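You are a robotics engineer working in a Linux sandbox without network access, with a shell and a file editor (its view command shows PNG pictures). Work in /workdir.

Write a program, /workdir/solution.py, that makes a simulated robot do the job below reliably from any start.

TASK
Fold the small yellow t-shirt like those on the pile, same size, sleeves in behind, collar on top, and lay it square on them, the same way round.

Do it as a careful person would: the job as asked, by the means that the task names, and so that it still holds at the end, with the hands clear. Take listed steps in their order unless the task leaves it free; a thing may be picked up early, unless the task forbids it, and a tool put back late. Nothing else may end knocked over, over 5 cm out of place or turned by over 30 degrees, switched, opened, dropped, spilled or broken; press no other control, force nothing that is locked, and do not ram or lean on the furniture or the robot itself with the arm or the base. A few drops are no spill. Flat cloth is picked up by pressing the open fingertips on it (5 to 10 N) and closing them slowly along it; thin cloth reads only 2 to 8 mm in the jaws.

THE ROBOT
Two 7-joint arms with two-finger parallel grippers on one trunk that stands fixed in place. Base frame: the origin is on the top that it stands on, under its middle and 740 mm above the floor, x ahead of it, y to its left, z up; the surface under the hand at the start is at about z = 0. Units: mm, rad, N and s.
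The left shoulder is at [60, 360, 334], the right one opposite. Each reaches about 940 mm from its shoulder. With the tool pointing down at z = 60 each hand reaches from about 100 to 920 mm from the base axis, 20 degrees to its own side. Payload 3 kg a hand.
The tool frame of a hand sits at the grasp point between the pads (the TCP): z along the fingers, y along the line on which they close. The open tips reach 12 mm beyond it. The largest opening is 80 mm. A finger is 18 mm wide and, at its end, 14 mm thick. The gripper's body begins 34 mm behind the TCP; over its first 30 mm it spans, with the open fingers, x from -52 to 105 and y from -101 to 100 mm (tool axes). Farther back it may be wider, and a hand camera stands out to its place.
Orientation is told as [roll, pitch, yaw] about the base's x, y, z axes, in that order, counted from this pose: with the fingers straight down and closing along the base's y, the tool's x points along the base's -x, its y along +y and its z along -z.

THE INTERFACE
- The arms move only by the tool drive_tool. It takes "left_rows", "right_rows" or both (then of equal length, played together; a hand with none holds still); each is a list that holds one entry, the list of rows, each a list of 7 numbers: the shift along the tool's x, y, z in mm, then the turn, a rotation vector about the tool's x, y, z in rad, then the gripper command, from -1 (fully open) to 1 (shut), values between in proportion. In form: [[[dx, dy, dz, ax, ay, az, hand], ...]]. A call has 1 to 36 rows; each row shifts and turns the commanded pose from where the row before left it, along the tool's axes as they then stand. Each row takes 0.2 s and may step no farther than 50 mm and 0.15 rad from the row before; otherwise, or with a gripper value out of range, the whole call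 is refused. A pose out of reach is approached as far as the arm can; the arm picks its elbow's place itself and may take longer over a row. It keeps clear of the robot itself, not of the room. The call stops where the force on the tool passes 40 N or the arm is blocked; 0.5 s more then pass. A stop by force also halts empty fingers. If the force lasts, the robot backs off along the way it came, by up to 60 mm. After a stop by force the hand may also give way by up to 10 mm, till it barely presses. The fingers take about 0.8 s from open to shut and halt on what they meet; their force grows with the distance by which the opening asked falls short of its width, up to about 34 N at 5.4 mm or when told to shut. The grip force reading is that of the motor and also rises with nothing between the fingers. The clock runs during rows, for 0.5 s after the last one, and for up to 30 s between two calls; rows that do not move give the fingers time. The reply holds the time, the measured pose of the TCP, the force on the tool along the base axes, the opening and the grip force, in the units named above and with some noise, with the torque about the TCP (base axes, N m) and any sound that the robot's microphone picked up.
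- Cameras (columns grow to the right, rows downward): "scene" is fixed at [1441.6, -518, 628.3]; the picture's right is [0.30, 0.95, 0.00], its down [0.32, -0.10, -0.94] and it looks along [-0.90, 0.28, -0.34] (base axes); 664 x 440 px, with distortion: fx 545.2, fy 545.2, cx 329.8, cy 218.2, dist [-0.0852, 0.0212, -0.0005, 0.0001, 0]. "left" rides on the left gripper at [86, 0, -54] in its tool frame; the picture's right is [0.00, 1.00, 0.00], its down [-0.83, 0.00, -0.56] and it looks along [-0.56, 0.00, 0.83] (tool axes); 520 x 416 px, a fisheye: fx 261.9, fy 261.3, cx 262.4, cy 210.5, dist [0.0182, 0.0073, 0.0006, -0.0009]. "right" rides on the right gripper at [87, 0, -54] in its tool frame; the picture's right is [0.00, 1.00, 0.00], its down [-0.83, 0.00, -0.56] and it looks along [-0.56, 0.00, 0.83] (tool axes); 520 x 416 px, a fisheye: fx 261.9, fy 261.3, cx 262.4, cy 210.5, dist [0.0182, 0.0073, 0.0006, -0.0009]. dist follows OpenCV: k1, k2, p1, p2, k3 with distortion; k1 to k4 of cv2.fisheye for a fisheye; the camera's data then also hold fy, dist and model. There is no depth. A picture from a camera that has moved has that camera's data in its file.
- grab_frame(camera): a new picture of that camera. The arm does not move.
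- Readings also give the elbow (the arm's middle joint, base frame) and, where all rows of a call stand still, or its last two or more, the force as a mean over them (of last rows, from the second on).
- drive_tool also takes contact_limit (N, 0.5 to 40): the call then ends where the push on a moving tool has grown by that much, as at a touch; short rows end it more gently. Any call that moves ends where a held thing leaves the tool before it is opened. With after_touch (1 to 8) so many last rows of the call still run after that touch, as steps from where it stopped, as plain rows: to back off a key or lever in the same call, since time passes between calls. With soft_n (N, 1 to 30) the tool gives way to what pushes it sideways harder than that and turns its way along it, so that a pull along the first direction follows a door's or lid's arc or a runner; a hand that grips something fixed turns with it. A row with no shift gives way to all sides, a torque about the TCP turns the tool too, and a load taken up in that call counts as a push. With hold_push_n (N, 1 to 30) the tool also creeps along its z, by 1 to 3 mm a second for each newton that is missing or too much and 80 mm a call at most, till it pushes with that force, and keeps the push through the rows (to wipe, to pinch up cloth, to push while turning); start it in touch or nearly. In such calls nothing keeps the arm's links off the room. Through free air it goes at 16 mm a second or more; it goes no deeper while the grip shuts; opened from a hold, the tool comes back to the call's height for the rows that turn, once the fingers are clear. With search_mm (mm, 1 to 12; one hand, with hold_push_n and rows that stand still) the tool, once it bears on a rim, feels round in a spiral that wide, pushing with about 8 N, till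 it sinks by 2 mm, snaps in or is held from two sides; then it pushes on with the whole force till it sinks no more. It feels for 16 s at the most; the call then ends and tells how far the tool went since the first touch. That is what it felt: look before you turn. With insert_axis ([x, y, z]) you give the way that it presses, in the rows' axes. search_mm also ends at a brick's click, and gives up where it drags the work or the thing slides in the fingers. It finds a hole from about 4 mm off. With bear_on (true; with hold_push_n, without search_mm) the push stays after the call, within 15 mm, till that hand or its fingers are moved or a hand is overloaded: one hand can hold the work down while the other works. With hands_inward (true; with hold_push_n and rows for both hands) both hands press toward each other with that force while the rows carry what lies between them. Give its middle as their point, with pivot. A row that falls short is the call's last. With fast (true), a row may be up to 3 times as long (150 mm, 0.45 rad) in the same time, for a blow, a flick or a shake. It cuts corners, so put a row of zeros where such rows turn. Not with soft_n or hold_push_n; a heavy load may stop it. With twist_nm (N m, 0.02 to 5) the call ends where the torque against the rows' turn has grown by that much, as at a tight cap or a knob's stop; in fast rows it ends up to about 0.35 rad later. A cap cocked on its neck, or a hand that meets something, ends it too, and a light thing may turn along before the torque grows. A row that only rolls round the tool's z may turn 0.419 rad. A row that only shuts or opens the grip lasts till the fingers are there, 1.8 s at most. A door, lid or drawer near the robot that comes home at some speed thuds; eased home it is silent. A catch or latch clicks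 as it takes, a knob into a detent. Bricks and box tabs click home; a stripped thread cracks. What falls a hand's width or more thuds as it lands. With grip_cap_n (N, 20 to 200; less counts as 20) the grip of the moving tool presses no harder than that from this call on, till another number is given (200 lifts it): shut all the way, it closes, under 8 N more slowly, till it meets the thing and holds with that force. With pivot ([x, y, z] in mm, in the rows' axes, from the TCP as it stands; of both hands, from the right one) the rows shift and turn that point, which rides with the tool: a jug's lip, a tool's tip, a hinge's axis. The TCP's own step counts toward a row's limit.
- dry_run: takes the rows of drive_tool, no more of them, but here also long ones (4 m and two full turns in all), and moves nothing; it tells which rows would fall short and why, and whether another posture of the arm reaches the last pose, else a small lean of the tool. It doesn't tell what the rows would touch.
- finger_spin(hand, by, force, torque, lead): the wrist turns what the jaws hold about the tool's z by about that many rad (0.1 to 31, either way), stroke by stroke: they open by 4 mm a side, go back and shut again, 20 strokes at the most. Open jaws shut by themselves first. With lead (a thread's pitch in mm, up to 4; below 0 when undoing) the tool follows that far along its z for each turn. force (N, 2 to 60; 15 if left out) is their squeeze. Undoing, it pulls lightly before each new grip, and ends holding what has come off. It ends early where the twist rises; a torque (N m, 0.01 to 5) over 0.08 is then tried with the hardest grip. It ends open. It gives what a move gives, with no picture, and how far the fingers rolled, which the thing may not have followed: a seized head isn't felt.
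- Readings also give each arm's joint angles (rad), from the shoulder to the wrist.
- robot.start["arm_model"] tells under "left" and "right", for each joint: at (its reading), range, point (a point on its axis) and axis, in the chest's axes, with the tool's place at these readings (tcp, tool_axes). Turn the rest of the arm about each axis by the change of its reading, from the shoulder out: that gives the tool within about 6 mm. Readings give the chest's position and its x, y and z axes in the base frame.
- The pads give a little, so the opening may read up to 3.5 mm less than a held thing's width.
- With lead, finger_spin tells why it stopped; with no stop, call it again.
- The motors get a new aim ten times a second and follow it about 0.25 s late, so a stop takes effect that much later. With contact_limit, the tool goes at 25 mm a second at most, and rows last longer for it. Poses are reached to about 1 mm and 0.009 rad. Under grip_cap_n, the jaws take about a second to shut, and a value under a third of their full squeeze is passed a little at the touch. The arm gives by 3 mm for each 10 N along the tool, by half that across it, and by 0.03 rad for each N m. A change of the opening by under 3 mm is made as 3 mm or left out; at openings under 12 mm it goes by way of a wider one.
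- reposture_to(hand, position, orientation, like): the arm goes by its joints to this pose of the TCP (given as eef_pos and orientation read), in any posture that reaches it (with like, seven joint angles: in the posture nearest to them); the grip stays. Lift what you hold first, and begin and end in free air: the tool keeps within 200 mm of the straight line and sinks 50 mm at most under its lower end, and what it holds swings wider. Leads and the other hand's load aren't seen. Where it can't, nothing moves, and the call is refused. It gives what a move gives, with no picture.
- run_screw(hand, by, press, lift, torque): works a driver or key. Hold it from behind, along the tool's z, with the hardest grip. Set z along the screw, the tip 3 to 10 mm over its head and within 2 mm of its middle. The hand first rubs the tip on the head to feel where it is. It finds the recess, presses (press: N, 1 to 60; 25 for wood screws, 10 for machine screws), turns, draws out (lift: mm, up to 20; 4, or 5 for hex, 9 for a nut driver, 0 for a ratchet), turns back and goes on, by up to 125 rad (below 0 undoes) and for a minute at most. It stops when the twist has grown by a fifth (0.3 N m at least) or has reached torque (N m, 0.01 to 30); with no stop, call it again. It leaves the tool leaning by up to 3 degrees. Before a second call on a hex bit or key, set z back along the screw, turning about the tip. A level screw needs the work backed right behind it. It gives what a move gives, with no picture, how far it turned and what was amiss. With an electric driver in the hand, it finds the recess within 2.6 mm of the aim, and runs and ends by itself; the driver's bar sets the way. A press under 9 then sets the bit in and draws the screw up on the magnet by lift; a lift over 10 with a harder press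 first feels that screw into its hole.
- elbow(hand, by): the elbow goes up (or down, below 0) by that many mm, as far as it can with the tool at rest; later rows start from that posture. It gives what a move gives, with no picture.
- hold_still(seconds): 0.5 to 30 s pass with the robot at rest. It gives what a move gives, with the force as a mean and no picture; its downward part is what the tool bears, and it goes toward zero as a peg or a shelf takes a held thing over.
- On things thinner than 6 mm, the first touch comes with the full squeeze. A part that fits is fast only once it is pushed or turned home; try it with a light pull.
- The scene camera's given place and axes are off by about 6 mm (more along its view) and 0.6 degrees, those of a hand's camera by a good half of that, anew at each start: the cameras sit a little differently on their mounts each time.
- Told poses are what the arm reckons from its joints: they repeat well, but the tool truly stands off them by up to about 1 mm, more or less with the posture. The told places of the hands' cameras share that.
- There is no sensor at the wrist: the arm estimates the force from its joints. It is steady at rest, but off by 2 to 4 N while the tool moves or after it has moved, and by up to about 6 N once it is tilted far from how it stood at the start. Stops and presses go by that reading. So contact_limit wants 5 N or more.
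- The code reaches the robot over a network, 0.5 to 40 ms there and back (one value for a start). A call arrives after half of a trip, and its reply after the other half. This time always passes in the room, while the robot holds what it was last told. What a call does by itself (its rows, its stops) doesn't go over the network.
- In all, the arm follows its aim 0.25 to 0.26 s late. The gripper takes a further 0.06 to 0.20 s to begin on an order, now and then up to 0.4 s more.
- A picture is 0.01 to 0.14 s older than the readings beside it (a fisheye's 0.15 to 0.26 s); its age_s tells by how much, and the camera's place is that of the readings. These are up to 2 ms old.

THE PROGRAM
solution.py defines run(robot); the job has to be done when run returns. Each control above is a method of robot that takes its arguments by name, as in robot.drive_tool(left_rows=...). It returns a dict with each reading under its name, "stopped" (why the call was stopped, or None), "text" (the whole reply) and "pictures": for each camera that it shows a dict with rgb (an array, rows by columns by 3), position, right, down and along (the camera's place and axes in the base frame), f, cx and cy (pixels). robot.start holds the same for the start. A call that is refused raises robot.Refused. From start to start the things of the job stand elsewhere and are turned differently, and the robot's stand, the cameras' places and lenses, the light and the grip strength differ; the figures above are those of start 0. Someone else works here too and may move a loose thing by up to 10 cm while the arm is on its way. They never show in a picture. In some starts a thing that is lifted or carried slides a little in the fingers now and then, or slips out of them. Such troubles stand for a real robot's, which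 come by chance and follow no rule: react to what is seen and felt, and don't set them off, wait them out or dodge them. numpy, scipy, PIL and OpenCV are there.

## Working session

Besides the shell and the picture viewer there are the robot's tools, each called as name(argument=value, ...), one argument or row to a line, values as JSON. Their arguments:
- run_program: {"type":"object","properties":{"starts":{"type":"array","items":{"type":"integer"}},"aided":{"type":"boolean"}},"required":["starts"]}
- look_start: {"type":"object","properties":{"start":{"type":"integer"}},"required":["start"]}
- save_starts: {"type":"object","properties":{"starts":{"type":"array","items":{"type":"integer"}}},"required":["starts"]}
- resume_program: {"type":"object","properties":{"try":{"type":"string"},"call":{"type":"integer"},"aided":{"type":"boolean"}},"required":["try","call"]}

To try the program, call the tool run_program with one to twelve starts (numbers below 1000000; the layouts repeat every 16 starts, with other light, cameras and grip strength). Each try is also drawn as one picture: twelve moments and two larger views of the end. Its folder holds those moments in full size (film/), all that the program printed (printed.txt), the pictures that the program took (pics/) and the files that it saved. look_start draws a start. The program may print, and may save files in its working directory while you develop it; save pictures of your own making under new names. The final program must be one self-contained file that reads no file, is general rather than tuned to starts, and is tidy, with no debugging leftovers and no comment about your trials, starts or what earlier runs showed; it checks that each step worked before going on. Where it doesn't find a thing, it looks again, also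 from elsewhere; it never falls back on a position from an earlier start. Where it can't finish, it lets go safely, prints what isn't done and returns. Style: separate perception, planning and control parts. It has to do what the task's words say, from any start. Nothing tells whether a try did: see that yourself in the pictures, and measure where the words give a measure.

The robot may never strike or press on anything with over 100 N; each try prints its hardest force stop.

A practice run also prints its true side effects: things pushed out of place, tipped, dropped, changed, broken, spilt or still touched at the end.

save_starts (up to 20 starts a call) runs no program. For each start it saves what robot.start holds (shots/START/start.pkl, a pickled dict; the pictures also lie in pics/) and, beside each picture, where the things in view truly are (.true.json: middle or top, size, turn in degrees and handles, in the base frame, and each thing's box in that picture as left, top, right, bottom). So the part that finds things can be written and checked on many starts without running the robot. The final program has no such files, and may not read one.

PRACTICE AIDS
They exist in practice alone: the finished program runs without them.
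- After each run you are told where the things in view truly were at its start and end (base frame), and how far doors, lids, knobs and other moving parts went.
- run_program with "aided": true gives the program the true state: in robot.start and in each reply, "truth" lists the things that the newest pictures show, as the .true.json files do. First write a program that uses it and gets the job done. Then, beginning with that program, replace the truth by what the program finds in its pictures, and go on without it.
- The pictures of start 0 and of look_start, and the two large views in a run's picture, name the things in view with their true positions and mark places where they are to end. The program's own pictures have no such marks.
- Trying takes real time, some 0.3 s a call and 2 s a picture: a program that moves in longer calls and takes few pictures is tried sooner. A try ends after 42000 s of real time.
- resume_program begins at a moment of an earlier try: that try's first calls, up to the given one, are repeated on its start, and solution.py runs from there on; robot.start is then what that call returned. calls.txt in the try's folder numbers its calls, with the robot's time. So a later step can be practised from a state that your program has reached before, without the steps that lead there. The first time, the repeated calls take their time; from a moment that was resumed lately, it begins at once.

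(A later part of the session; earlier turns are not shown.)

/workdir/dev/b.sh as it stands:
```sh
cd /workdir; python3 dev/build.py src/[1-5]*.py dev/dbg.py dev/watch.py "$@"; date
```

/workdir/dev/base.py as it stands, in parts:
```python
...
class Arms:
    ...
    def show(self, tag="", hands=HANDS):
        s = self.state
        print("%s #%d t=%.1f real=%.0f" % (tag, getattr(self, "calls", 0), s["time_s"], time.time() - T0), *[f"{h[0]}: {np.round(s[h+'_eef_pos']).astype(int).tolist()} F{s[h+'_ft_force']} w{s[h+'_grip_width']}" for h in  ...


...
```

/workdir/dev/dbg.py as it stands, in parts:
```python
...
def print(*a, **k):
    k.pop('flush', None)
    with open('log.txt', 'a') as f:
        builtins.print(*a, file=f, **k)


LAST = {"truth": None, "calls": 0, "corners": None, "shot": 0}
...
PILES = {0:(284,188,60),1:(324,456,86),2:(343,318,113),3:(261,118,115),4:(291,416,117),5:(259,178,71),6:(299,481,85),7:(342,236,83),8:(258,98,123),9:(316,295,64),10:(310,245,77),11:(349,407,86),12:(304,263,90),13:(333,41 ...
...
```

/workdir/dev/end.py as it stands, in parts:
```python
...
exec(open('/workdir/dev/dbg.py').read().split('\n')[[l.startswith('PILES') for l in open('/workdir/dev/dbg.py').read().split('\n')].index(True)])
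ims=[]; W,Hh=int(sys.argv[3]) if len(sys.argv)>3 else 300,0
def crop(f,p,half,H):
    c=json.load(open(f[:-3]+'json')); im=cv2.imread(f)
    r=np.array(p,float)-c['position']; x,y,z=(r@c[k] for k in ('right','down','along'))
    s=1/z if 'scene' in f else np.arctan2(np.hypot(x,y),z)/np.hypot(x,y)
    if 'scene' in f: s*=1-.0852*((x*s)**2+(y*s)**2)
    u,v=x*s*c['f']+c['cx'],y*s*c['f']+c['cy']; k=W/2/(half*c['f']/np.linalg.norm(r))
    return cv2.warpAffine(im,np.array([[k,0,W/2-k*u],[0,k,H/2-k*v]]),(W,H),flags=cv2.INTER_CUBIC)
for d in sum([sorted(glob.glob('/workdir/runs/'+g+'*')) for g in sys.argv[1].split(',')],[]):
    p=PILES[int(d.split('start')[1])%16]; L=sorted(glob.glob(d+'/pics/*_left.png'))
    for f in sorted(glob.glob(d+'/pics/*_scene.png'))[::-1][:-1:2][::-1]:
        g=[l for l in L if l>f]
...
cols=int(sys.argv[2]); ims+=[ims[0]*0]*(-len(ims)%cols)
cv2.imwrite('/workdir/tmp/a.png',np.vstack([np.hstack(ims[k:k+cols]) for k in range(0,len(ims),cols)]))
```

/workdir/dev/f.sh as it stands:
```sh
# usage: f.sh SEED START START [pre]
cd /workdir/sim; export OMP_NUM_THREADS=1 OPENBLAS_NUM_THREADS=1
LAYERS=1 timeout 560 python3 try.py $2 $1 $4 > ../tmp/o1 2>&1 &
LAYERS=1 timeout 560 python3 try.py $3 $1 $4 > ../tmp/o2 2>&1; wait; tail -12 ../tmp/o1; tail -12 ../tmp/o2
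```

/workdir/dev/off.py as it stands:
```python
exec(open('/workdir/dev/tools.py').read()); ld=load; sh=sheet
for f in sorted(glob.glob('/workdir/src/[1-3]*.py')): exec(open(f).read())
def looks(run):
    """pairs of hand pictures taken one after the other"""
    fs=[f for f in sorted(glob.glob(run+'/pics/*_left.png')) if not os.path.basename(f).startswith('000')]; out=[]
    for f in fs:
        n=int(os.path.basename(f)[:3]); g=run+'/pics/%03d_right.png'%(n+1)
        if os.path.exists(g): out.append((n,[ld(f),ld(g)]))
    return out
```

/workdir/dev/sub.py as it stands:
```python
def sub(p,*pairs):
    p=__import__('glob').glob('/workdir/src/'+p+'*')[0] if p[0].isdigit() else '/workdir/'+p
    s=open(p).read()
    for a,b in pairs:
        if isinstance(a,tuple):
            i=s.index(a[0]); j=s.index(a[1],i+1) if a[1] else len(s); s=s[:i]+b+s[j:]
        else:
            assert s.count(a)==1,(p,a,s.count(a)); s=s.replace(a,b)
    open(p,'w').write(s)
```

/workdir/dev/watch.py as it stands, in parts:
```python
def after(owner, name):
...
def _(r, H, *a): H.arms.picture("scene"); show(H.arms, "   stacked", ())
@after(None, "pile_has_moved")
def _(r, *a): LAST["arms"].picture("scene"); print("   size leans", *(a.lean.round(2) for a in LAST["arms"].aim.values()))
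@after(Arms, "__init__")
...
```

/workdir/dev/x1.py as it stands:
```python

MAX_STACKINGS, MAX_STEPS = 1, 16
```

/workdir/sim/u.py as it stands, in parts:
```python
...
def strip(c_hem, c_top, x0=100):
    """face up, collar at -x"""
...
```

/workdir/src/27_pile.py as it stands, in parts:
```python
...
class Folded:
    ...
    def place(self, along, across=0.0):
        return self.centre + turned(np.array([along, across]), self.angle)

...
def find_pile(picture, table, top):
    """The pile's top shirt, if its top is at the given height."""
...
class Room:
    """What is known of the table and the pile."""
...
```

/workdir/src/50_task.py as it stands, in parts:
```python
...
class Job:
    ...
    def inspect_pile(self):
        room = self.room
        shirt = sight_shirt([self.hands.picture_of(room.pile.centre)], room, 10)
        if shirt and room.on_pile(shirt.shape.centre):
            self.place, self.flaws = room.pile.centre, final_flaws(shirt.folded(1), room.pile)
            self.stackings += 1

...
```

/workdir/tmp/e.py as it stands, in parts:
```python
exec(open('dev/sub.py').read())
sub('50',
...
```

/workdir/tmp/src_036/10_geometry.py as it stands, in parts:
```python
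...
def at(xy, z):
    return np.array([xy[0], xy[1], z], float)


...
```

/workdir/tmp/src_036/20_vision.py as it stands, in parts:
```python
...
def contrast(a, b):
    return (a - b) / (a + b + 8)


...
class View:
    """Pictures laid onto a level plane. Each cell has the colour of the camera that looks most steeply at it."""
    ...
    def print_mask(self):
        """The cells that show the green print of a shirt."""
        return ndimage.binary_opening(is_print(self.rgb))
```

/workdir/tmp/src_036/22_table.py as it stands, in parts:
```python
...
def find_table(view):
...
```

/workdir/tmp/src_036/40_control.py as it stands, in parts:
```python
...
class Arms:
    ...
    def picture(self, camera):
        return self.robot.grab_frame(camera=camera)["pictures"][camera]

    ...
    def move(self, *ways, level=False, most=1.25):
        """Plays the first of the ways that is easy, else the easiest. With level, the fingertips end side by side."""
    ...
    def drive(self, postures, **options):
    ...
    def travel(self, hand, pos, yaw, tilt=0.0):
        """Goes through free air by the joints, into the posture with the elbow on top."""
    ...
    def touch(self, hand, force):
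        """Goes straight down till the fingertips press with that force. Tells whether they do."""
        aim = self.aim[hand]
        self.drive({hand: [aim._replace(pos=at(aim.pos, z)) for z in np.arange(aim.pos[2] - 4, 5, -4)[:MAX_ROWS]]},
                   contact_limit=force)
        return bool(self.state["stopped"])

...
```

```bash
cd /workdir && cat > tmp/pm.py <<'EOF'
exec(open('/workdir/dev/off.py').read())
for run in sorted(glob.glob('/workdir/runs/034*')):
    L=looks(run); pics=L[0][1]; room=Room(); room.table=find_table(View(pics))
    pile=find_pile(pics[0],room.table,40.) or find_pile(pics[1],room.table,40.)
    if not pile:
        for f in sorted(glob.glob(run+'/pics/*_left.png'))[2:5]:
            pile=pile or find_pile(ld(f),room.table,40.)
    out=[]
    for n,p in L:
        cells, shares = pile.shape.cells(pile.trees), []
        for view in (View([q], pile.top) for q in p):
            clear = view.seen[cells] & (contrast(view.rgb[cells][:, 0], view.rgb[cells][:, 2]) < 0.2)
            if clear.mean() > 0.8: shares.append(view.print_mask()[cells][clear].mean())
        out.append('%.2f'%max(shares) if shares else '-')
    print(run[-11:],*out)
EOF
python3 tmp/pm.py
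```

```text
034_start32 0.76 0.64 - 0.60 - 0.62 - - - - - - - - - 0.61 -
034_start33 0.77 0.80 0.81 - - - - - - - - - - - - - - - -
034_start34 0.85 - - - - -
034_start35 0.76 - - - - - - - -
034_start36 0.78 - - - - - 0.81 - -
034_start38 0.76 0.71 0.71 - - - - - - - - -
034_start40 0.76 - - - - - - - - - - - -
034_start44 0.85 0.84 0.82 - - - - -
034_start45 0.82 0.77 - - - -
034_start46 0.79 0.71 0.70 0.70 0.70 - - - 0.70 -
034_start47 0.68 0.82 - - - - -
/034_start9 0.85 0.77 0.75 - - - - 0.77 -
```

```bash
cd /workdir && cat > dev/x2.py <<'EOF'

GOOD_ENOUGH, MAX_STEPS = (np.inf,) * 9, 1


@after(Job, "survey")
def _(r, J): J.sides_folded, J.foldings = True, 9


def pat(J, along, gap, to, force=6.0):
    A, P = J.arms, J.room.pile
    hand = "left"; place = P.place(along)
    yaw = P.angle
    A.travel(hand, at(place, P.top + 150), yaw)
    A.move([{hand: dict(pos=at(place, P.top + 70), yaw=yaw, gap=gap, lean=(0, 0))}], level=True, most=2)
    A.touch(hand, force); show(A, "   size pat", [hand])
    if to != gap:
        A.drive({hand: [A.aim[hand]._replace(gap=g) for g in np.linspace(gap, to, 5)[1:]]}); show(A, "   size opened", [hand])
    A.picture("scene")
    A.drive({hand: [A.aim[hand]._replace(pos=A.aim[hand].pos + [0, 0, z]) for z in (15, 40, 80, 120)]})
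    A.picture("scene")
    J.inspect_pile()


@after(Job, "work")
def _(r, J):
    pat(J, 92, 50, 50)
    pat(J, 90, 14, 60)
EOF
bash dev/b.sh dev/x2.py; sed -n 95,147p src/35_kinematics.py
```

```text
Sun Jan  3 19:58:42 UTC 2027
                        column_gap(self.hand, *wrist), column_gap(OTHER[self.hand], *forearm) - 15,
                        *(column_gap(hand, corners, 16.0) for hand in HANDS),
                        (norm(balls[..., :2] - MAST) - BALL_RADII).min(1) - MAST_RADIUS], 0)
        ground = (corners[..., 2] - room.ground(corners[..., :2])).min(1)
        margin = np.minimum(joints - self.range[:, 0], self.range[:, 1] - joints).min(1)
        return balls, np.maximum(np.column_stack([
            (62 - gaps.min((1, 2))) / 50, (45 - trunk) / 40, (24 - ground) / 18, (0.25 - margin) / 0.24,
            (1.0 - joints[:, 3]) / 0.55, (-60 - balls[:, ELBOW_BALL, 0]) / 85, (norm(tcp - pos) - 5) / 8,
            (np.abs(joints[:, 2]) - 0.5) / 1.0, (np.abs(joints[:, 4]) - 1.0 - 0.65 * care) / (1.2 - 0.2 * care),
            (0.4 - joints[:, 5]) / 1.1]), 0)

    def advance(self, now, pos, yaw, point, level, other, room):
        """The posture one row on towards a waypoint, with the lean that suits the arm best, and its greatest strain."""
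        wish, care = point.get("lean", (0.0, 0.0)) - now.lean, point.get("care", 0.0)
        steps = np.vstack([LEAN_STEPS, wish * min(1, LEAN_STEP / max(norm(wish), 1e-9))])
        frames = leaning(yaw, now.lean + steps)
        joints = self.step(np.tile(now.joints, (len(steps), 1)), pos, frames)
        balls, strains = self.strains(joints, pos, other, room, care)
        roll = 1 + 200 * level * np.exp(-(max(pos[2] - 40, 0) / 70) ** 2)
        cost = (steps - wish) ** 2 @ [roll + care, 1 + 7 * care] + 0.3 * (steps ** 2).sum(1) + 3 * (strains ** 2).sum(1)
        cost += 1e3 * np.maximum(np.abs(now.lean[0] + steps[:, 0]) - MAX_TILT, 0)
        best = np.argmin(cost + 1e6 * (Rotation.from_matrix(now.frame.T @ frames).magnitude() > MAX_TURN))
        return (Posture(pos, yaw, now.lean + steps[best], frames[best], point.get("gap", now.gap), joints[best], balls[best]),
                strains[best].max())


def cloth_offset(posture, point):
    """How far beside the TCP the cloth hangs from tilted fingers."""
    return point.get("care", 0.0) * CLOTH_LEVER * np.sin(posture.lean[0]) * at(heading(posture.yaw - np.pi / 2), 0)


def plan_rows(chains, room, start, way, level):
    """Postures, row by row, through waypoints; and the greatest strain on the way.
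    A waypoint gives pos, yaw, gap, lean and speed for each hand that moves; a pose that is left out stays.
    Where it asks for care, the hand keeps close to that lean and pos is where the held cloth is to hang."""
    now, rows, worst, lagging = dict(start), {h: [] for h in way[0]}, 0.0, False
    for points in way:
        begin = {h: np.r_[now[h].pos + cloth_offset(now[h], w), now[h].yaw] for h, w in points.items()}
        shift = {h: np.r_[w.get("pos", now[h].pos), w.get("yaw", now[h].yaw)] - begin[h] for h, w in points.items()}
        step = min(0.2 * min(w.get("speed", SPEED) for w in points.values()), MAX_STEP)
        needed = np.ceil(max(max(norm(s[:3]) / step, abs(s[3]) / YAW_STEP, 1) for s in shift.values()) - 1e-6)
        done, extra = 0.0, 8 if level and points is way[-1] else 0
        while done < needed or (lagging and extra):
            extra -= done >= needed
            done, lagging = min(done + (1 / 3 if lagging else 1), needed), False
            for hand, w in points.items():
                pose, before = begin[hand] + shift[hand] * done / needed, now[hand]
                now[hand], strain = chains[hand].advance(before, pose[:3] - cloth_offset(before, w), pose[3], w,
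                                                         level, now[OTHER[hand]], room)
                rows[hand].append(now[hand])
                worst = max(worst, strain)
                lagging |= norm(now[hand].lean - before.lean) > 0.08 and (strain > 0.4 or level and pose[2] < 60)
    return rows, max(worst, *(level * abs(now[h].lean[0]) / 0.08 for h in rows))
```

resume_program(
  try="034_start45",
  call=41,
  aided=true,
)

```text
start 45: the program ran to its end; ended at 175 s after 53 calls; force stops 0; side effects: none; picture: runs/037_start45/film.png
truly, at the start (base frame, mm): small yellow t-shirt middle [274.0, 73.0, 22.0], its own corners (two of the hem, then the upper outer ends) [[327.0, 89.0, 3.0], [269.0, 68.0, 2.0], [250.0, 139.0, 1.0], [301.0, -47.0, 2.0]], the middle of its top edge [223.0, 45.0, 2.0], 22% lying open; folded white t-shirt middle [333.0, 419.0, 31.0], turned 66.0 degrees; folded red t-shirt middle [328.0, 425.0, 10.0], turned 64.0 degrees
truly, at the end (base frame, mm): small yellow t-shirt middle [340.0, 412.0, 58.0], its own corners (two of the hem, then the upper outer ends) [[232.0, 406.0, 55.0], [253.0, 437.0, 49.0], [278.0, 385.0, 61.0], [320.0, 473.0, 66.0]], the middle of its top edge [249.0, 471.0, 70.0], 24% lying open; folded white t-shirt middle [333.0, 419.0, 31.0], turned 66.0 degrees; folded red t-shirt middle [328.0, 425.0, 10.0], turned 64.0 degrees
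Not done: the shirt is on the pile, but the collar is off the middle. real 1039
```

```bash
cd /workdir; grep -v "^LOOK\|~" runs/037_start45/log.txt | cut -c1-200; ls runs/037_start45/pics/*.png | tail -16; cat > tmp/v.py <<'EOF'
import sys,cv2,json,glob,numpy as np
src=open('/workdir/dev/end.py').read()
exec(src[:src.index('for d in sum')].replace("int(sys.argv[3]) if len(sys.argv)>3 else 300","400"))
d='/workdir/runs/'+sys.argv[1]; p=PILES[int(d.split('start')[1])%16]
S=sorted(glob.glob(d+'/pics/*_scene.png'))[-int(sys.argv[2]):]
ims=[crop(f,(*p[:2],55),175,220) for f in S]
L=sorted(glob.glob(d+'/pics/*_left.png'))[-3:]
top=[cv2.warpAffine(crop(g,(*p[:2],55),160,W),cv2.getRotationMatrix2D((W/2,W/2),270-p[2],1),(W,W)) for g in L]
ims+=[ims[0]*0]*(-len(ims)%3)
cv2.imwrite('/workdir/tmp/a.png',np.vstack([np.hstack(ims[k:k+3]) for k in range(0,len(ims),3)]+[np.hstack(top)]))
EOF
python3 tmp/v.py 037_start45 5
```

```text
table 514.0 -696.0 free 306.0 stations 0 -20
   pile [331. 420.] -22.4 225.0 188.0 42 true (333, 419, 66)
   size leans [0.  0.1] [0.  0.1]
   STRIP {'length': 0.24, 'width': 0.56, 'tapers': 0.33, 'sticks': 0.35, 'print': 0.82, 'collar': 0.6} (np.float64(440.0), np.float64(165.0), array([160., 156., 158., 154., 152.]), 'collar', np.float6
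  U span 78 angle 181
   truth [[437, 184, 7], [402, 169, 2], [481, -152, 4], [346, -163, 6]] neck [386, -241, 2] open 0.47 top 25.0
   nip #20 t=121.3 real=676 l: [358, -30, 18] F[-0.5, -0.4, 5.4] w6.4 r: [436, -31, 20] F[-2.2, -1.6, 5.1] w7.7
   size leans [ 0.54 -0.87] [-0.5  -0.68]
   let go #28 t=140.1 real=908 l: [439, 416, 73] F[-0.9, -1.2, 0.1] w5.3 r: [407, 345, 75] F[-0.4, -1.1, -0.2] w4.6
   stacked #30 t=141.7 real=923
   FINAL {'is turned': 0.14, 'size is': 0.76, 'edges are': 0.67, 'sticks out': 0.12, 'is not': 0.43, 'collar is': 1.45}
   size 225 x 167 widths [167. 169. 167. 166. 161. 159.] fill 0.914 bulge 1 collar 32 turn 1.2 from [-114.  -91.] to [112.  77.]
   size true c [104, -78] [102, 75] [-105, 69] [-79, -88] H [-88, -53] [-80, -16] [-37, -54] [-35, 44] N [-99, 13] top 92
   truth [[231, 406, 54], [253, 437, 49], [277, 385, 60], [319, 473, 67]] neck [248, 471, 68] open 0.24 top 92.0
   size pat #37 t=156.5 real=954 l: [417, 384, 63] F[-1.9, -1.0, 2.2] w50.2
   FINAL {'is turned': 0.24, 'size is': 0.73, 'edges are': 0.64, 'sticks out': 0.11, 'is not': 0.43, 'collar is': 1.55}
   size 226 x 167 widths [166. 169. 167. 165. 161. 157.] fill 0.915 bulge 1 collar 34 turn 1.9 from [-113.  -91.] to [115.  78.]
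   size true c [107, -74] [105, 75] [-104, 69] [-78, -88] H [-87, -53] [-80, -16] [-36, -53] [-35, 44] N [-98, 13] top 93
   truth [[232, 406, 55], [253, 437, 49], [278, 385, 61], [319, 473, 66]] neck [249, 471, 69] open 0.24 top 93.0
   size pat #46 t=168.2 real=995 l: [415, 386, 63] F[-2.2, -0.7, 3.5] w14.1
   size opened #47 t=170.3 real=1024 l: [415, 385, 63] F[0.0, 0.1, 3.5] w59.6
   FINAL {'is turned': 0.2, 'size is': 0.73, 'edges are': 0.61, 'sticks out': 0.09, 'is not': 0.4, 'collar is': 1.45}
   size 226 x 167 widths [166. 168. 168. 166. 163. 159.] fill 0.920 bulge 1 collar 32 turn 1.6 from [-113.  -91.] to [115.  79.]
   size true c [108, -77] [105, 75] [-104, 69] [-78, -87] H [-87, -53] [-80, -16] [-36, -53] [-34, 44] N [-98, 13] top 93
   truth [[232, 406, 55], [253, 437, 49], [278, 385, 61], [320, 473, 66]] neck [249, 471, 70] open 0.24 top 93.0
Not done: the shirt is on the pile, but the collar is off the middle.
runs/037_start45/pics/066_left.png
runs/037_start45/pics/068_left.png
runs/037_start45/pics/071_left.png
runs/037_start45/pics/072_right.png
runs/037_start45/pics/073_scene.png
runs/037_start45/pics/085_left.png
runs/037_start45/pics/086_right.png
runs/037_start45/pics/087_scene.png
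runs/037_start45/pics/091_scene.png
runs/037_start45/pics/096_left.png
runs/037_start45/pics/100_scene.png
runs/037_start45/pics/102_scene.png
runs/037_start45/pics/105_left.png
runs/037_start45/pics/111_scene.png
runs/037_start45/pics/113_scene.png
runs/037_start45/pics/116_left.png
```

View /workdir/tmp/a.png

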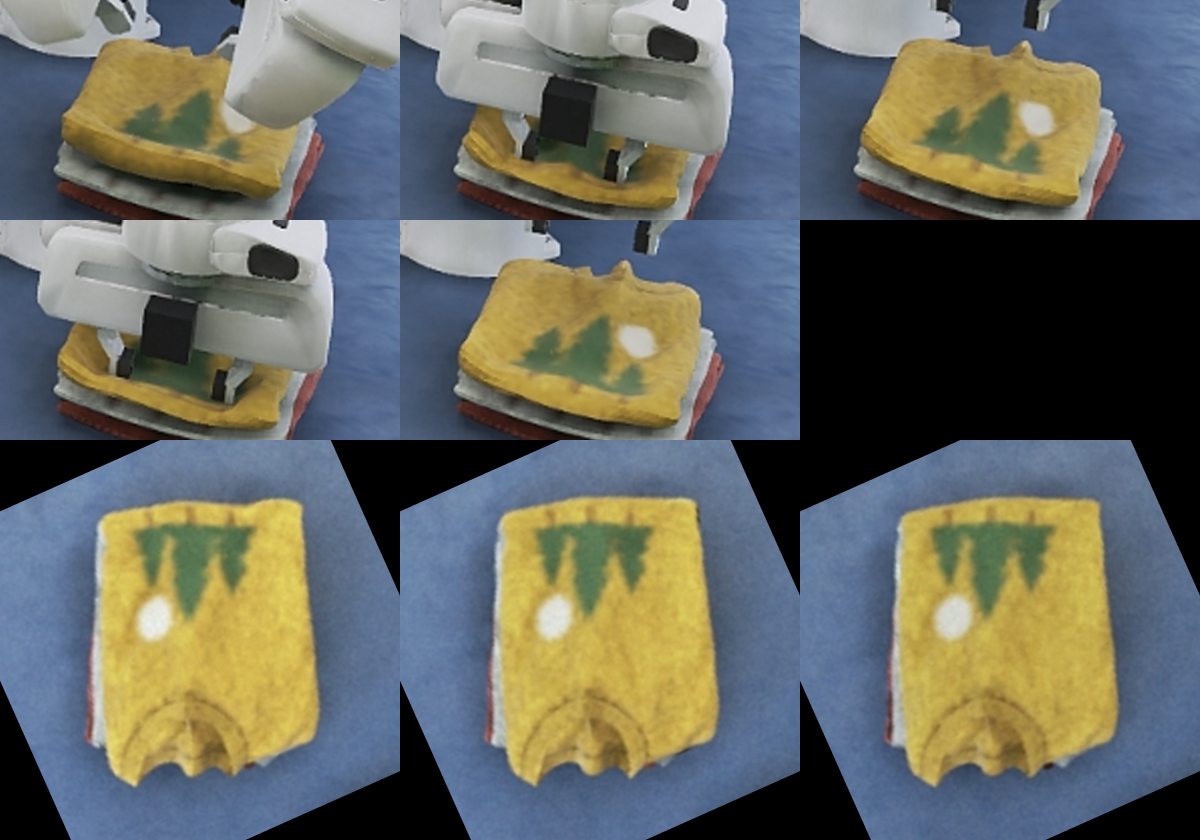

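```bash
cd /workdir && echo "" > dev/x1.py && echo "MAX_STEPS = 3" > dev/x0.py && bash dev/b.sh dev/x0.py && bash dev/f.sh 1 3 6 | cut -c1-160; bash dev/b.sh dev/x1.py
```

```text
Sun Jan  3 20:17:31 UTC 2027
Not done: the shirt does not lie folded on the pile. real 8
calls 55 time 83 real 8
Not done: the shirt does not lie folded on the pile. real 9
calls 45 time 78 real 9
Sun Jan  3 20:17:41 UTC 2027
```

run_program(
  starts=[53,55,58,59,57,51,56,54,63,48,52,50],
  aided=true,
)

```text
start 53: the program ran to its end; ended at 377 s after 176 calls; force stops 1, the hardest at 46 N; side effects: none; picture: runs/038_start53/film.png
truly, at the start (base frame, mm): small yellow t-shirt middle [286.0, -69.0, 22.0], its own corners (two of the hem, then the upper outer ends) [[341.0, -64.0, 3.0], [280.0, -73.0, 2.0], [276.0, 1.0, 1.0], [288.0, -192.0, 2.0]], the middle of its top edge [231.0, -86.0, 2.0], 22% lying open
truly, at the end (base frame, mm): small yellow t-shirt middle [273.0, 180.0, 57.0], its own corners (two of the hem, then the upper outer ends) [[168.0, 168.0, 51.0], [204.0, 244.0, 54.0], [213.0, 162.0, 72.0], [246.0, 225.0, 56.0]], the middle of its top edge [178.0, 206.0, 45.0], 26% lying open; folded white t-shirt middle [259.0, 178.0, 31.0], turned 71.0 degrees; folded red t-shirt middle [253.0, 187.0, 10.0], turned 69.0 degrees
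The shirt lies folded on the pile. real 4268

start 55: the program ran to its end; ended at 306 s after 153 calls; force stops 1, the hardest at 51 N; side effects: none; picture: runs/038_start55/film.png
truly, at the start (base frame, mm): small yellow t-shirt middle [229.0, -4.0, 22.0], its own corners (two of the hem, then the upper outer ends) [[275.0, 27.0, 3.0], [226.0, -11.0, 2.0], [186.0, 52.0, 1.0], [291.0, -110.0, 2.0]], the middle of its top edge [189.0, -46.0, 2.0], 22% lying open; folded white t-shirt middle [342.0, 236.0, 31.0], turned 83.0 degrees; folded red t-shirt middle [333.0, 251.0, 10.0], turned 80.0 degrees
truly, at the end (base frame, mm): small yellow t-shirt middle [354.0, 234.0, 59.0], its own corners (two of the hem, then the upper outer ends) [[254.0, 199.0, 45.0], [285.0, 240.0, 67.0], [302.0, 220.0, 55.0], [320.0, 294.0, 73.0]], the middle of its top edge [255.0, 264.0, 46.0], 25% lying open; folded white t-shirt middle [342.0, 236.0, 31.0], turned 83.0 degrees; folded red t-shirt middle [333.0, 251.0, 10.0], turned 80.0 degrees
The shirt lies folded on the pile. real 3872

start 58: the program ran to its end; ended at 460 s after 209 calls; force stops 0; side effects: none; picture: runs/038_start58/film.png
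truly, at the start (base frame, mm): small yellow t-shirt middle [269.0, 10.0, 22.0], its own corners (two of the hem, then the upper outer ends) [[318.0, 36.0, 3.0], [265.0, 4.0, 2.0], [233.0, 71.0, 1.0], [318.0, -103.0, 2.0]], the middle of its top edge [225.0, -27.0, 2.0], 22% lying open; folded white t-shirt middle [310.0, 245.0, 31.0], turned 77.0 degrees; folded red t-shirt middle [302.0, 257.0, 10.0], turned 75.0 degrees
truly, at the end (base frame, mm): small yellow t-shirt middle [333.0, 242.0, 59.0], its own corners (two of the hem, then the upper outer ends) [[270.0, 247.0, 53.0], [272.0, 280.0, 54.0], [272.0, 197.0, 73.0], [288.0, 252.0, 59.0]], the middle of its top edge [228.0, 265.0, 46.0], 26% lying open; folded white t-shirt middle [310.0, 245.0, 31.0], turned 77.0 degrees; folded red t-shirt middle [302.0, 257.0, 10.0], turned 75.0 degrees
The shirt lies folded on the pile. real 4932

start 59: the program ran to its end; ended at 204 s after 125 calls; force stops 0; side effects: none; picture: runs/038_start59/film.png
truly, at the start (base frame, mm): small yellow t-shirt middle [302.0, 200.0, 22.0], its own corners (two of the hem, then the upper outer ends) [[342.0, 238.0, 3.0], [300.0, 193.0, 2.0], [251.0, 248.0, 1.0], [381.0, 105.0, 2.0]], the middle of its top edge [270.0, 152.0, 2.0], 22% lying open; folded white t-shirt middle [349.0, 407.0, 31.0], turned 86.0 degrees; folded red t-shirt middle [339.0, 420.0, 10.0], turned 83.0 degrees
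truly, at the end (base frame, mm): small yellow t-shirt middle [365.0, 400.0, 58.0], its own corners (two of the hem, then the upper outer ends) [[286.0, 388.0, 51.0], [275.0, 434.0, 53.0], [319.0, 392.0, 64.0], [317.0, 462.0, 63.0]], the middle of its top edge [263.0, 406.0, 48.0], 25% lying open; folded white t-shirt middle [349.0, 407.0, 31.0], turned 86.0 degrees; folded red t-shirt middle [339.0, 420.0, 10.0], turned 83.0 degrees
The shirt lies folded on the pile. real 2218

start 57: the program ran to its end; ended at 201 s after 97 calls; force stops 0; side effects: none; picture: runs/038_start57/film.png
truly, at the start (base frame, mm): small yellow t-shirt middle [344.0, 44.0, 22.0], its own corners (two of the hem, then the upper outer ends) [[397.0, 63.0, 3.0], [340.0, 39.0, 2.0], [318.0, 109.0, 1.0], [377.0, -74.0, 2.0]], the middle of its top edge [295.0, 14.0, 2.0], 22% lying open
truly, at the end (base frame, mm): small yellow t-shirt middle [326.0, 280.0, 60.0], its own corners (two of the hem, then the upper outer ends) [[199.0, 272.0, 43.0], [270.0, 331.0, 46.0], [271.0, 235.0, 65.0], [333.0, 354.0, 65.0]], the middle of its top edge [237.0, 334.0, 45.0], 25% lying open; folded white t-shirt middle [316.0, 295.0, 31.0], turned 64.0 degrees; folded red t-shirt middle [312.0, 302.0, 10.0], turned 62.0 degrees
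The shirt lies folded on the pile. real 2994

start 51: the program ran to its end; ended at 1229 s after 573 calls; force stops 2, the hardest at 62 N; side effects: none; picture: runs/038_start51/film.png
truly, at the start (base frame, mm): small yellow t-shirt middle [318.0, -200.0, 22.0], its own corners (two of the hem, then the upper outer ends) [[361.0, -164.0, 3.0], [315.0, -206.0, 2.0], [271.0, -148.0, 1.0], [389.0, -300.0, 2.0]], the middle of its top edge [282.0, -245.0, 2.0], 22% lying open
truly, at the end (base frame, mm): small yellow t-shirt middle [270.0, 128.0, 58.0], its own corners (two of the hem, then the upper outer ends) [[204.0, 45.0, 43.0], [189.0, 96.0, 57.0], [235.0, 93.0, 54.0], [219.0, 142.0, 71.0]], the middle of its top edge [173.0, 102.0, 54.0], 26% lying open; folded white t-shirt middle [261.0, 118.0, 31.0], turned 116.0 degrees; folded red t-shirt middle [249.0, 122.0, 10.0], turned 113.0 degrees
The shirt lies folded on the pile. real 9499

start 56: the program ran to its end; ended at 507 s after 243 calls; force stops 0; side effects: none; picture: runs/038_start56/film.png
truly, at the start (base frame, mm): small yellow t-shirt middle [351.0, -195.0, 22.0], its own corners (two of the hem, then the upper outer ends) [[405.0, -182.0, 3.0], [346.0, -200.0, 2.0], [331.0, -128.0, 1.0], [372.0, -316.0, 2.0]], the middle of its top edge [300.0, -220.0, 2.0], 22% lying open; folded white t-shirt middle [258.0, 98.0, 31.0], turned 123.0 degrees; folded red t-shirt middle [246.0, 103.0, 10.0], turned 121.0 degrees
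truly, at the end (base frame, mm): small yellow t-shirt middle [262.0, 116.0, 61.0], its own corners (two of the hem, then the upper outer ends) [[223.0, 23.0, 43.0], [198.0, 101.0, 58.0], [216.0, 62.0, 54.0], [202.0, 122.0, 82.0]], the middle of its top edge [174.0, 68.0, 43.0], 25% lying open; folded white t-shirt middle [258.0, 98.0, 31.0], turned 123.0 degrees; folded red t-shirt middle [246.0, 103.0, 10.0], turned 121.0 degrees
The shirt lies folded on the pile. real 5392

start 54: the program ran to its end; ended at 221 s after 108 calls; force stops 0; side effects: none; picture: runs/038_start54/film.png
truly, at the start (base frame, mm): small yellow t-shirt middle [280.0, 208.0, 22.0], its own corners (two of the hem, then the upper outer ends) [[330.0, 232.0, 3.0], [276.0, 202.0, 2.0], [247.0, 270.0, 1.0], [326.0, 94.0, 2.0]], the middle of its top edge [235.0, 172.0, 2.0], 22% lying open; folded white t-shirt middle [299.0, 480.0, 31.0], turned 85.0 degrees; folded red t-shirt middle [290.0, 494.0, 10.0], turned 82.0 degrees
truly, at the end (base frame, mm): small yellow t-shirt middle [304.0, 473.0, 58.0], its own corners (two of the hem, then the upper outer ends) [[212.0, 437.0, 54.0], [230.0, 489.0, 50.0], [267.0, 491.0, 60.0], [253.0, 523.0, 69.0]], the middle of its top edge [198.0, 487.0, 43.0], 26% lying open; folded white t-shirt middle [299.0, 480.0, 31.0], turned 85.0 degrees; folded red t-shirt middle [290.0, 494.0, 10.0], turned 82.0 degrees
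The shirt lies folded on the pile. real 3067

start 63: the program ran to its end; ended at 451 s after 214 calls; force stops 1, the hardest at 47 N; side effects: none; picture: runs/038_start63/film.png
truly, at the start (base frame, mm): small yellow t-shirt middle [297.0, 238.0, 22.0], its own corners (two of the hem, then the upper outer ends) [[352.0, 239.0, 3.0], [291.0, 234.0, 2.0], [291.0, 308.0, 1.0], [291.0, 115.0, 2.0]], the middle of its top edge [241.0, 224.0, 2.0], 22% lying open; folded white t-shirt middle [238.0, 542.0, 31.0], turned 98.0 degrees; folded red t-shirt middle [224.0, 543.0, 10.0], turned 95.0 degrees
truly, at the end (base frame, mm): small yellow t-shirt middle [234.0, 545.0, 65.0], its own corners (two of the hem, then the upper outer ends) [[176.0, 495.0, 47.0], [179.0, 551.0, 47.0], [171.0, 495.0, 55.0], [214.0, 513.0, 47.0]], the middle of its top edge [164.0, 537.0, 43.0], 23% lying open; folded white t-shirt middle [238.0, 541.0, 31.0], turned 98.0 degrees; folded red t-shirt middle [224.0, 543.0, 10.0], turned 95.0 degrees
The shirt lies folded on the pile. real 4985

start 48: the program ran to its end; ended at 261 s after 128 calls; force stops 0; side effects: none; picture: runs/038_start48/film.png
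truly, at the start (base frame, mm): small yellow t-shirt middle [346.0, -113.0, 22.0], its own corners (two of the hem, then the upper outer ends) [[400.0, -99.0, 3.0], [341.0, -118.0, 2.0], [326.0, -46.0, 1.0], [368.0, -234.0, 2.0]], the middle of its top edge [295.0, -138.0, 2.0], 22% lying open; folded white t-shirt middle [284.0, 188.0, 31.0], turned 60.0 degrees; folded red t-shirt middle [281.0, 195.0, 10.0], turned 57.0 degrees
truly, at the end (base frame, mm): small yellow t-shirt middle [294.0, 186.0, 58.0], its own corners (two of the hem, then the upper outer ends) [[173.0, 178.0, 57.0], [244.0, 251.0, 49.0], [235.0, 199.0, 58.0], [254.0, 206.0, 52.0]], the middle of its top edge [203.0, 247.0, 43.0], 28% lying open; folded white t-shirt middle [284.0, 188.0, 31.0], turned 60.0 degrees; folded red t-shirt middle [281.0, 195.0, 10.0], turned 57.0 degrees
The shirt lies folded on the pile. real 3555

start 52: the program ran to its end; ended at 133 s after 71 calls; force stops 0; side effects: none; picture: runs/038_start52/film.png
truly, at the start (base frame, mm): small yellow t-shirt middle [319.0, 73.0, 22.0], its own corners (two of the hem, then the upper outer ends) [[369.0, 98.0, 3.0], [315.0, 67.0, 2.0], [284.0, 134.0, 1.0], [367.0, -40.0, 2.0]], the middle of its top edge [274.0, 37.0, 2.0], 22% lying open; folded white t-shirt middle [291.0, 416.0, 31.0], turned 117.0 degrees; folded red t-shirt middle [279.0, 422.0, 10.0], turned 115.0 degrees
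truly, at the end (base frame, mm): small yellow t-shirt middle [303.0, 429.0, 60.0], its own corners (two of the hem, then the upper outer ends) [[227.0, 380.0, 52.0], [235.0, 396.0, 58.0], [261.0, 388.0, 58.0], [238.0, 448.0, 75.0]], the middle of its top edge [208.0, 393.0, 43.0], 24% lying open; folded white t-shirt middle [291.0, 416.0, 31.0], turned 117.0 degrees; folded red t-shirt middle [279.0, 422.0, 10.0], turned 115.0 degrees
The shirt lies folded on the pile. real 1857

start 50: the program ran to its end; ended at 225 s after 116 calls; force stops 0; side effects: none; picture: runs/038_start50/film.png
truly, at the start (base frame, mm): small yellow t-shirt middle [268.0, 20.0, 22.0], its own corners (two of the hem, then the upper outer ends) [[315.0, 50.0, 3.0], [265.0, 13.0, 2.0], [227.0, 77.0, 1.0], [327.0, -88.0, 2.0]], the middle of its top edge [227.0, -21.0, 2.0], 22% lying open; folded white t-shirt middle [344.0, 318.0, 31.0], turned 113.0 degrees; folded red t-shirt middle [331.0, 321.0, 10.0], turned 111.0 degrees
truly, at the end (base frame, mm): small yellow t-shirt middle [361.0, 321.0, 61.0], its own corners (two of the hem, then the upper outer ends) [[299.0, 264.0, 43.0], [299.0, 294.0, 54.0], [331.0, 302.0, 65.0], [298.0, 360.0, 73.0]], the middle of its top edge [269.0, 274.0, 43.0], 25% lying open; folded white t-shirt middle [344.0, 318.0, 31.0], turned 113.0 degrees; folded red t-shirt middle [331.0, 321.0, 10.0], turned 111.0 degrees
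The shirt lies folded on the pile. real 2865
```

```bash
cd /workdir; cat > dev/lg2.py <<'EOF'
import sys,glob,re
# compact: steps as letters, then the measures of each stacking
for d in sum([sorted(glob.glob('/workdir/runs/'+g+('' if 'start' in g else '*')),key=lambda d:int(d.split('start')[1])) for g in sys.argv[1].split(',')],[]):
    o=''; rows=[]
    for l in open(d+'/log.txt'):
        t=l.split()
        if not t: continue
        if t[0]=='spread': o+={'tips':'t','side':'S','top':'T','hem':'H'}[t[1]]
        elif t[0] in 'ZU': o+=t[0]
        elif t[0]=='Letting': o+='<slip>' if 'slipped' in l or 'left the' in l else '<miss>' if 'get hold' in l else '<%s>'%l[19:50].strip()
        elif t[0] in('STRIP','FINAL'):
            v=eval(l[l.index('{'):l.index('}')+1],{'inf':9}); k=max(v,key=v.get); o+='(%s %.2f) '%(k.replace('is not','fill').replace('is turned','turn').split()[0],v[k])
            if t[0]=='STRIP': strip=' '.join(re.sub(r"np.float\d+|array|[()',]|\.0?\b|\.(?=\W)",'',l[l.index('}')+1:]).split()).replace('collar','c').replace('print','p').split(' at')[0]
        elif t[0]=='size' and t[2]=='x': rows.append('     '+strip+' -> '+' '.join(t[1:]).replace('. ',' ').replace('.]',']').replace('widths ','').replace('collar','c').replace('bulge','b').replace('from ','').replace(' to ','').replace('fill 0',''))
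        elif t[0]=='size' and t[1]=='true' and rows: rows[-1]+=' '+l[l.index('N'):].strip()
    print(d.split('/')[-1].replace('_start',':'),o)
    if len(sys.argv)<3: print('\n'.join(rows))
EOF
python3 dev/lg2.py 038; python3 dev/end.py 038 7 200
```

```text
038:48 t<miss>tttSSZ(width 0.69) U(size 0.57) 
     427 183 [170 172 176 176 180] c -4 p [-44 -1] -> 225 x 195 [192 196 186 183 189 191] .910 b 5 c 8 turn -1.1 [-113 -94][112 103] N [-100, 11] top 89
038:50 tttSZ(sticks 0.46) U<the arms cannot follow the way>(sticks 0.64) U(edges 0.52) 
     441 178 [164 160 166 164 162] c -1 p [-32 -3] -> 218 x 174 [170 173 172 173 168 170] .930 b 2 c -4 turn -0.1 [-102 -95][116 80] N [-85, -12] top 97
038:51 ttSZ(collar 1.07) tSSZ(collar 1.40) tSZ(length 0.67) U(size 0.84) ttSHSttHSHStSZ(tapers 0.67) U(size 1.14) tttttHStSZ(length 0.58) U(edges 0.86) 
     453 183 [174 172 172 174 176] c -6 p [-42 -11] -> 219 x 203 [203 202 197 189 178 174] .877 b 7 c -5 turn -3.8 [-102 -92][116 112] N [-90, 2] top 86
     451 182 [178 172 172 168 162] c -8 p [-39 -9] -> 220 x 211 [211 212 206 197 182 167] .869 b 6 c -17 turn -0.1 [-109 -103][112 109] N [-98, -12] top 87
     450 178 [174 174 172 166 162] c -8 p [-40 -7] -> 212 x 199 [198 194 189 186 176 176] .880 b 8 c 10 turn -4.0 [-94 -88][115 113] N [-87, 23] top 83
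038:52 tSZ(sticks 0.74) U(fill 0.64) 
     435 174 [164 158 158 164 166] c 2 p [-31 3] -> 223 x 180 [177 182 177 174 160 155] .872 b 2 c 11 turn -0.3 [-105 -86][119 95] N [-84, 17] top 90
038:53 t<slip>ttTSSTStSZ(sticks 0.67) U(fill 0.60) 
     437 185 [166 168 172 178 180] c -10 p [-35 -3] -> 225 x 189 [187 190 188 182 174 172] .881 b 3 c -6 turn -1.3 [-111 -85][115 105] N [-86, 0] top 87
038:54 ttTSZ(collar 0.53) U(fill 0.52) 
     431 168 [162 156 158 162 162] c -8 p [-32 0] -> 220 x 181 [178 179 177 170 163 161] .897 b 5 c 10 turn 1.0 [-111 -100][108 82] N [-101, -3] top 85
038:55 ttSttSSZ(width 0.56) U(collar 0.59) 
     438 162 [156 156 158 158 154] c 2 p [-35 -2] -> 226 x 175 [174 174 174 169 167 167] .897 b 3 c 13 turn -0.6 [-109 -89][116 86] N [-90, 17] top 83
038:56 tHSSSZ(sticks 0.67) U(edges 1.22) ttStSZ(print 0.88) U(edges 0.73) 
     451 184 [176 168 172 170 172] c -6 p [-39 1] -> 228 x 195 [195 196 192 188 172 173] .876 b 3 c -7 turn -6.7 [-109 -79][114 123] N [-97, 22] top 80
     442 174 [170 162 164 162 164] c 4 p [-31 5] -> 217 x 194 [194 191 185 179 168 162] .868 b 7 c 5 turn -1.9 [-99 -85][117 111] N [-87, 21] top 89
038:57 ttHZ(collar 0.67) U(collar 0.64) 
     442 177 [158 160 168 166 168] c -10 p [-32 -4] -> 216 x 171 [168 171 165 163 166 169] .921 b 3 c 14 turn -0.5 [-103 -96][113 77] N [-88, 0] top 88
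038:58 t<a move fell short><a move fell short>tTSSSZ(collar 0.73) U(collar 1.00) ttSZ(collar 0.47) U(edges 0.59) 
     433 170 [156 156 164 166 166] c -11 p [-36 -13] -> 225 x 172 [154 161 164 168 169 172] .905 b 4 c 22 turn 0.3 [-109 -81][116 91] N [-100, -13] top 100
     429 170 [162 160 162 166 166] c -7 p [-34 -9] -> 220 x 172 [172 173 173 171 170 167] .937 b 0 c -3 turn -1.4 [-97 -82][126 93] N [-84, 1] top 84
038:59 ttZ(sticks 0.95) U<the arms cannot follow the way>(sticks 0.98) U<the arms cannot follow the way>(sticks 0.90) U<the arms cannot follow the way>(collar 0.87) U<the arms cannot follow the way>(sticks 0.86) U(edges 0.51) 
     427 178 [166 156 158 164 168] c -11 p [-36 2] -> 221 x 177 [176 175 177 172 162 157] .909 b 2 c 4 turn 0.3 [-102 -95][120 82] N [-86, -7] top 83
038:63 t<slip>tSSSZ(sticks 0.49) U(collar 1.23) ttSSZ(tapers 1.00) U(size 0.68) 
     434 179 [166 166 166 166 166] c 2 p [-25 -4] -> 222 x 182 [180 183 180 178 170 166] .854 b 3 c -27 turn 2.0 [-124 -94][99 89] N [-99, -26] top 100
     439 197 [170 168 174 186 192] c 3 p [-47 -6] -> 220 x 167 [158 165 167 165 152 166] .885 b 2 c -3 turn 0.6 [-126 -81][95 87] N [-74, 5] top 101
```

View /workdir/tmp/a.png

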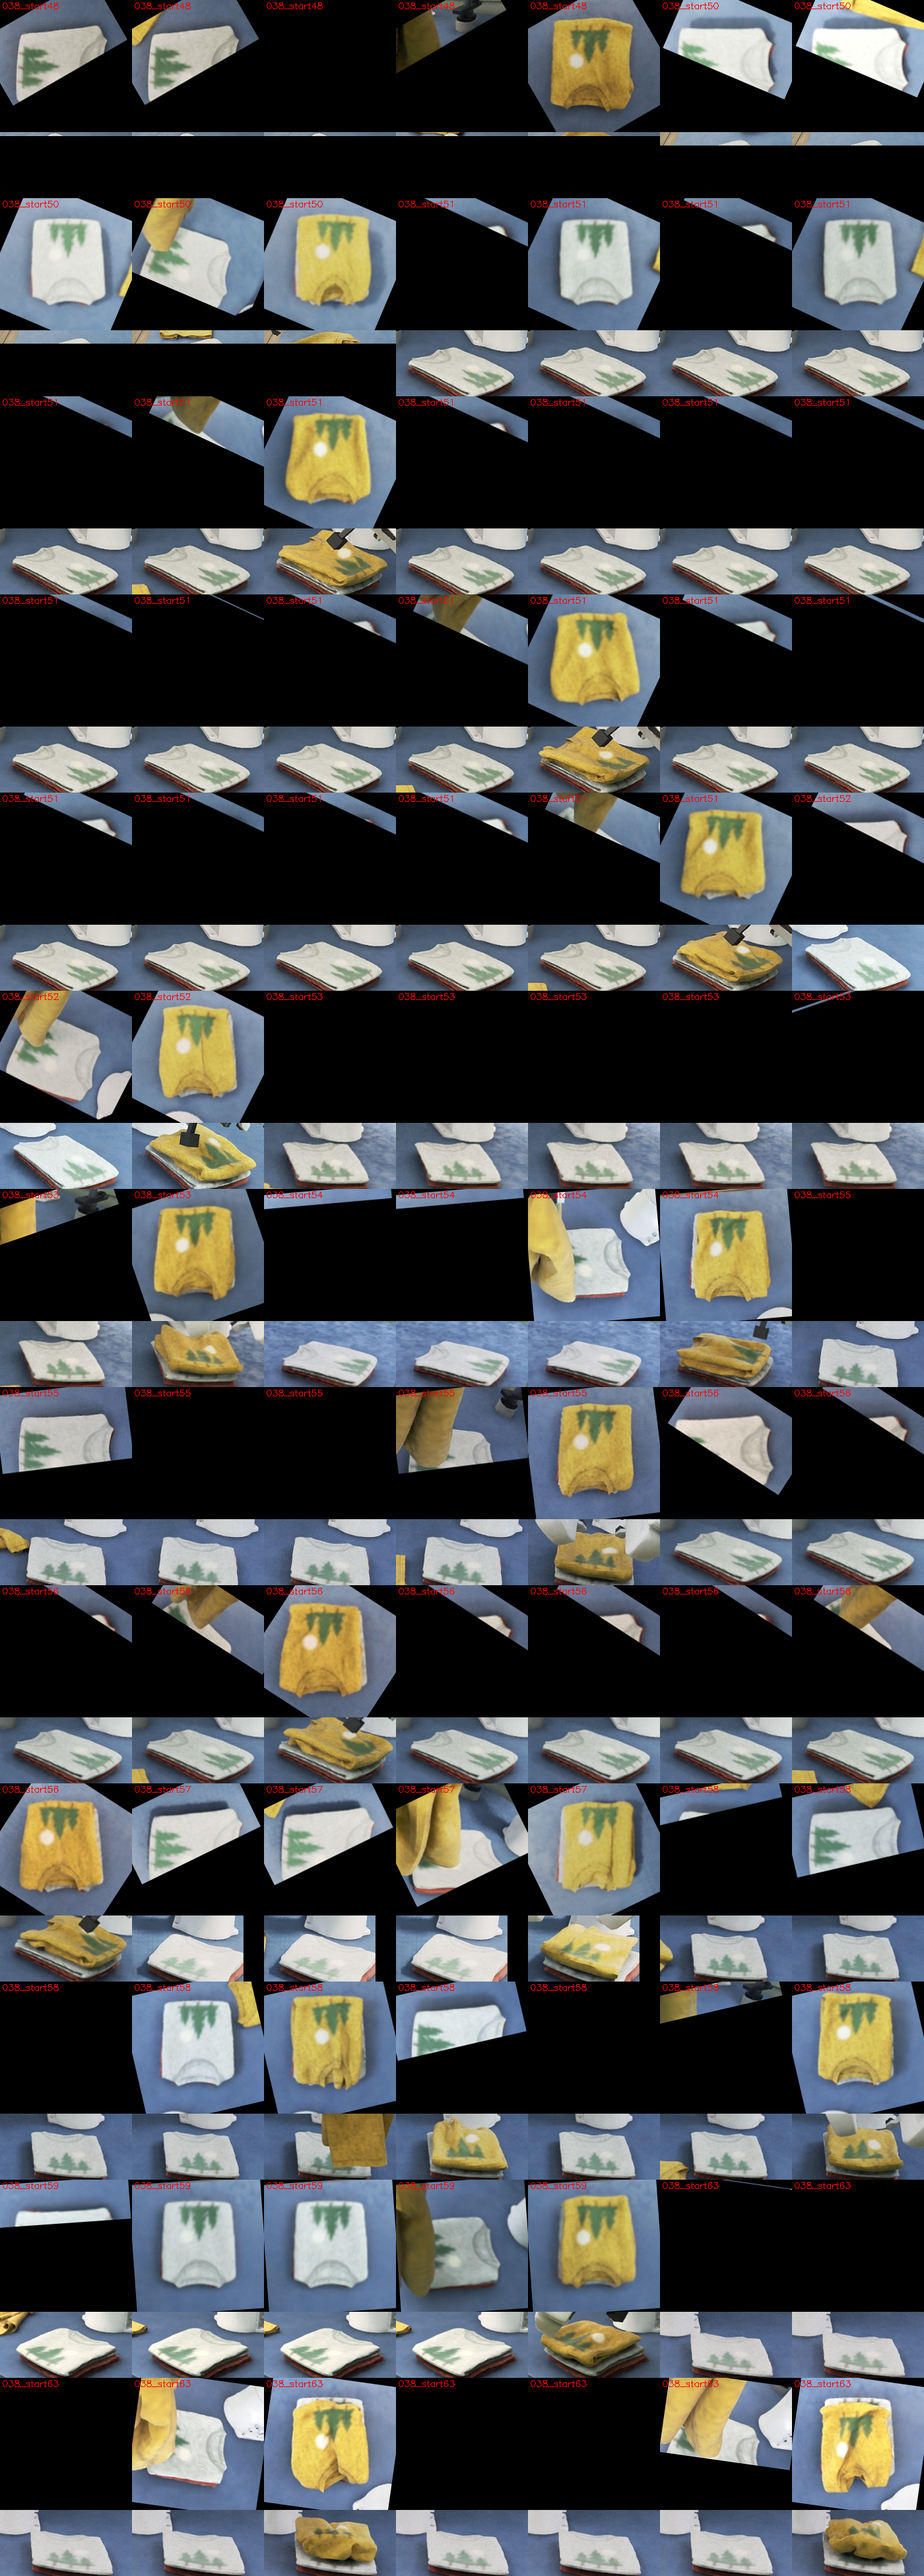

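```bash
cd /workdir && python3 - <<'EOF'
exec(open('dev/sub.py').read())
sub('dev/watch.py',('''@after(None, "pile_has_moved")
def _(r, *a): LAST''','''@after(Handling, "fold_in_half")
def _(r, *a): LAST'''))
EOF
cat > dev/fin.py <<'EOF'
# fin.py RUNS COLS W : last top picture and last scene picture of each try
import sys,cv2,json,glob,numpy as np
src=open('/workdir/dev/end.py').read(); exec(src[:src.index('for d in sum')])
for d in sum([sorted(glob.glob('/workdir/runs/'+g+'*')) for g in sys.argv[1].split(',')],[]):
    p=PILES[int(d.split('start')[1])%16]; g=sorted(glob.glob(d+'/pics/*_left.png'),key=lambda f:int(f.split('/')[-1].split('_')[0]))[-1]; f=sorted(glob.glob(d+'/pics/*_scene.png'),key=lambda f:int(f.split('/')[-1].split('_')[0]))[-1]
    a=cv2.warpAffine(crop(g,(*p[:2],55),150,W),cv2.getRotationMatrix2D((W/2,W/2),270-p[2],1),(W,W))
    im=np.vstack([a,crop(f,(*p[:2],50),170,W//2)]); cv2.putText(im,d.split('/')[-1],(3,13),0,.45,(0,0,255),1); ims.append(im)
cols=int(sys.argv[2]); ims+=[ims[0]*0]*(-len(ims)%cols)
cv2.imwrite('/workdir/tmp/a.png',np.vstack([np.hstack(ims[k:k+cols]) for k in range(0,len(ims),cols)]))
EOF
python3 dev/fin.py 038 6 260; ls runs/038_start63/film
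```

```text
00_0s.png
01_29s.png
02_49s.png
03_79s.png
04_104s.png
05_146s.png
06_187s.png
07_243s.png
08_284s.png
09_369s.png
10_431s.png
11_451s.png
```

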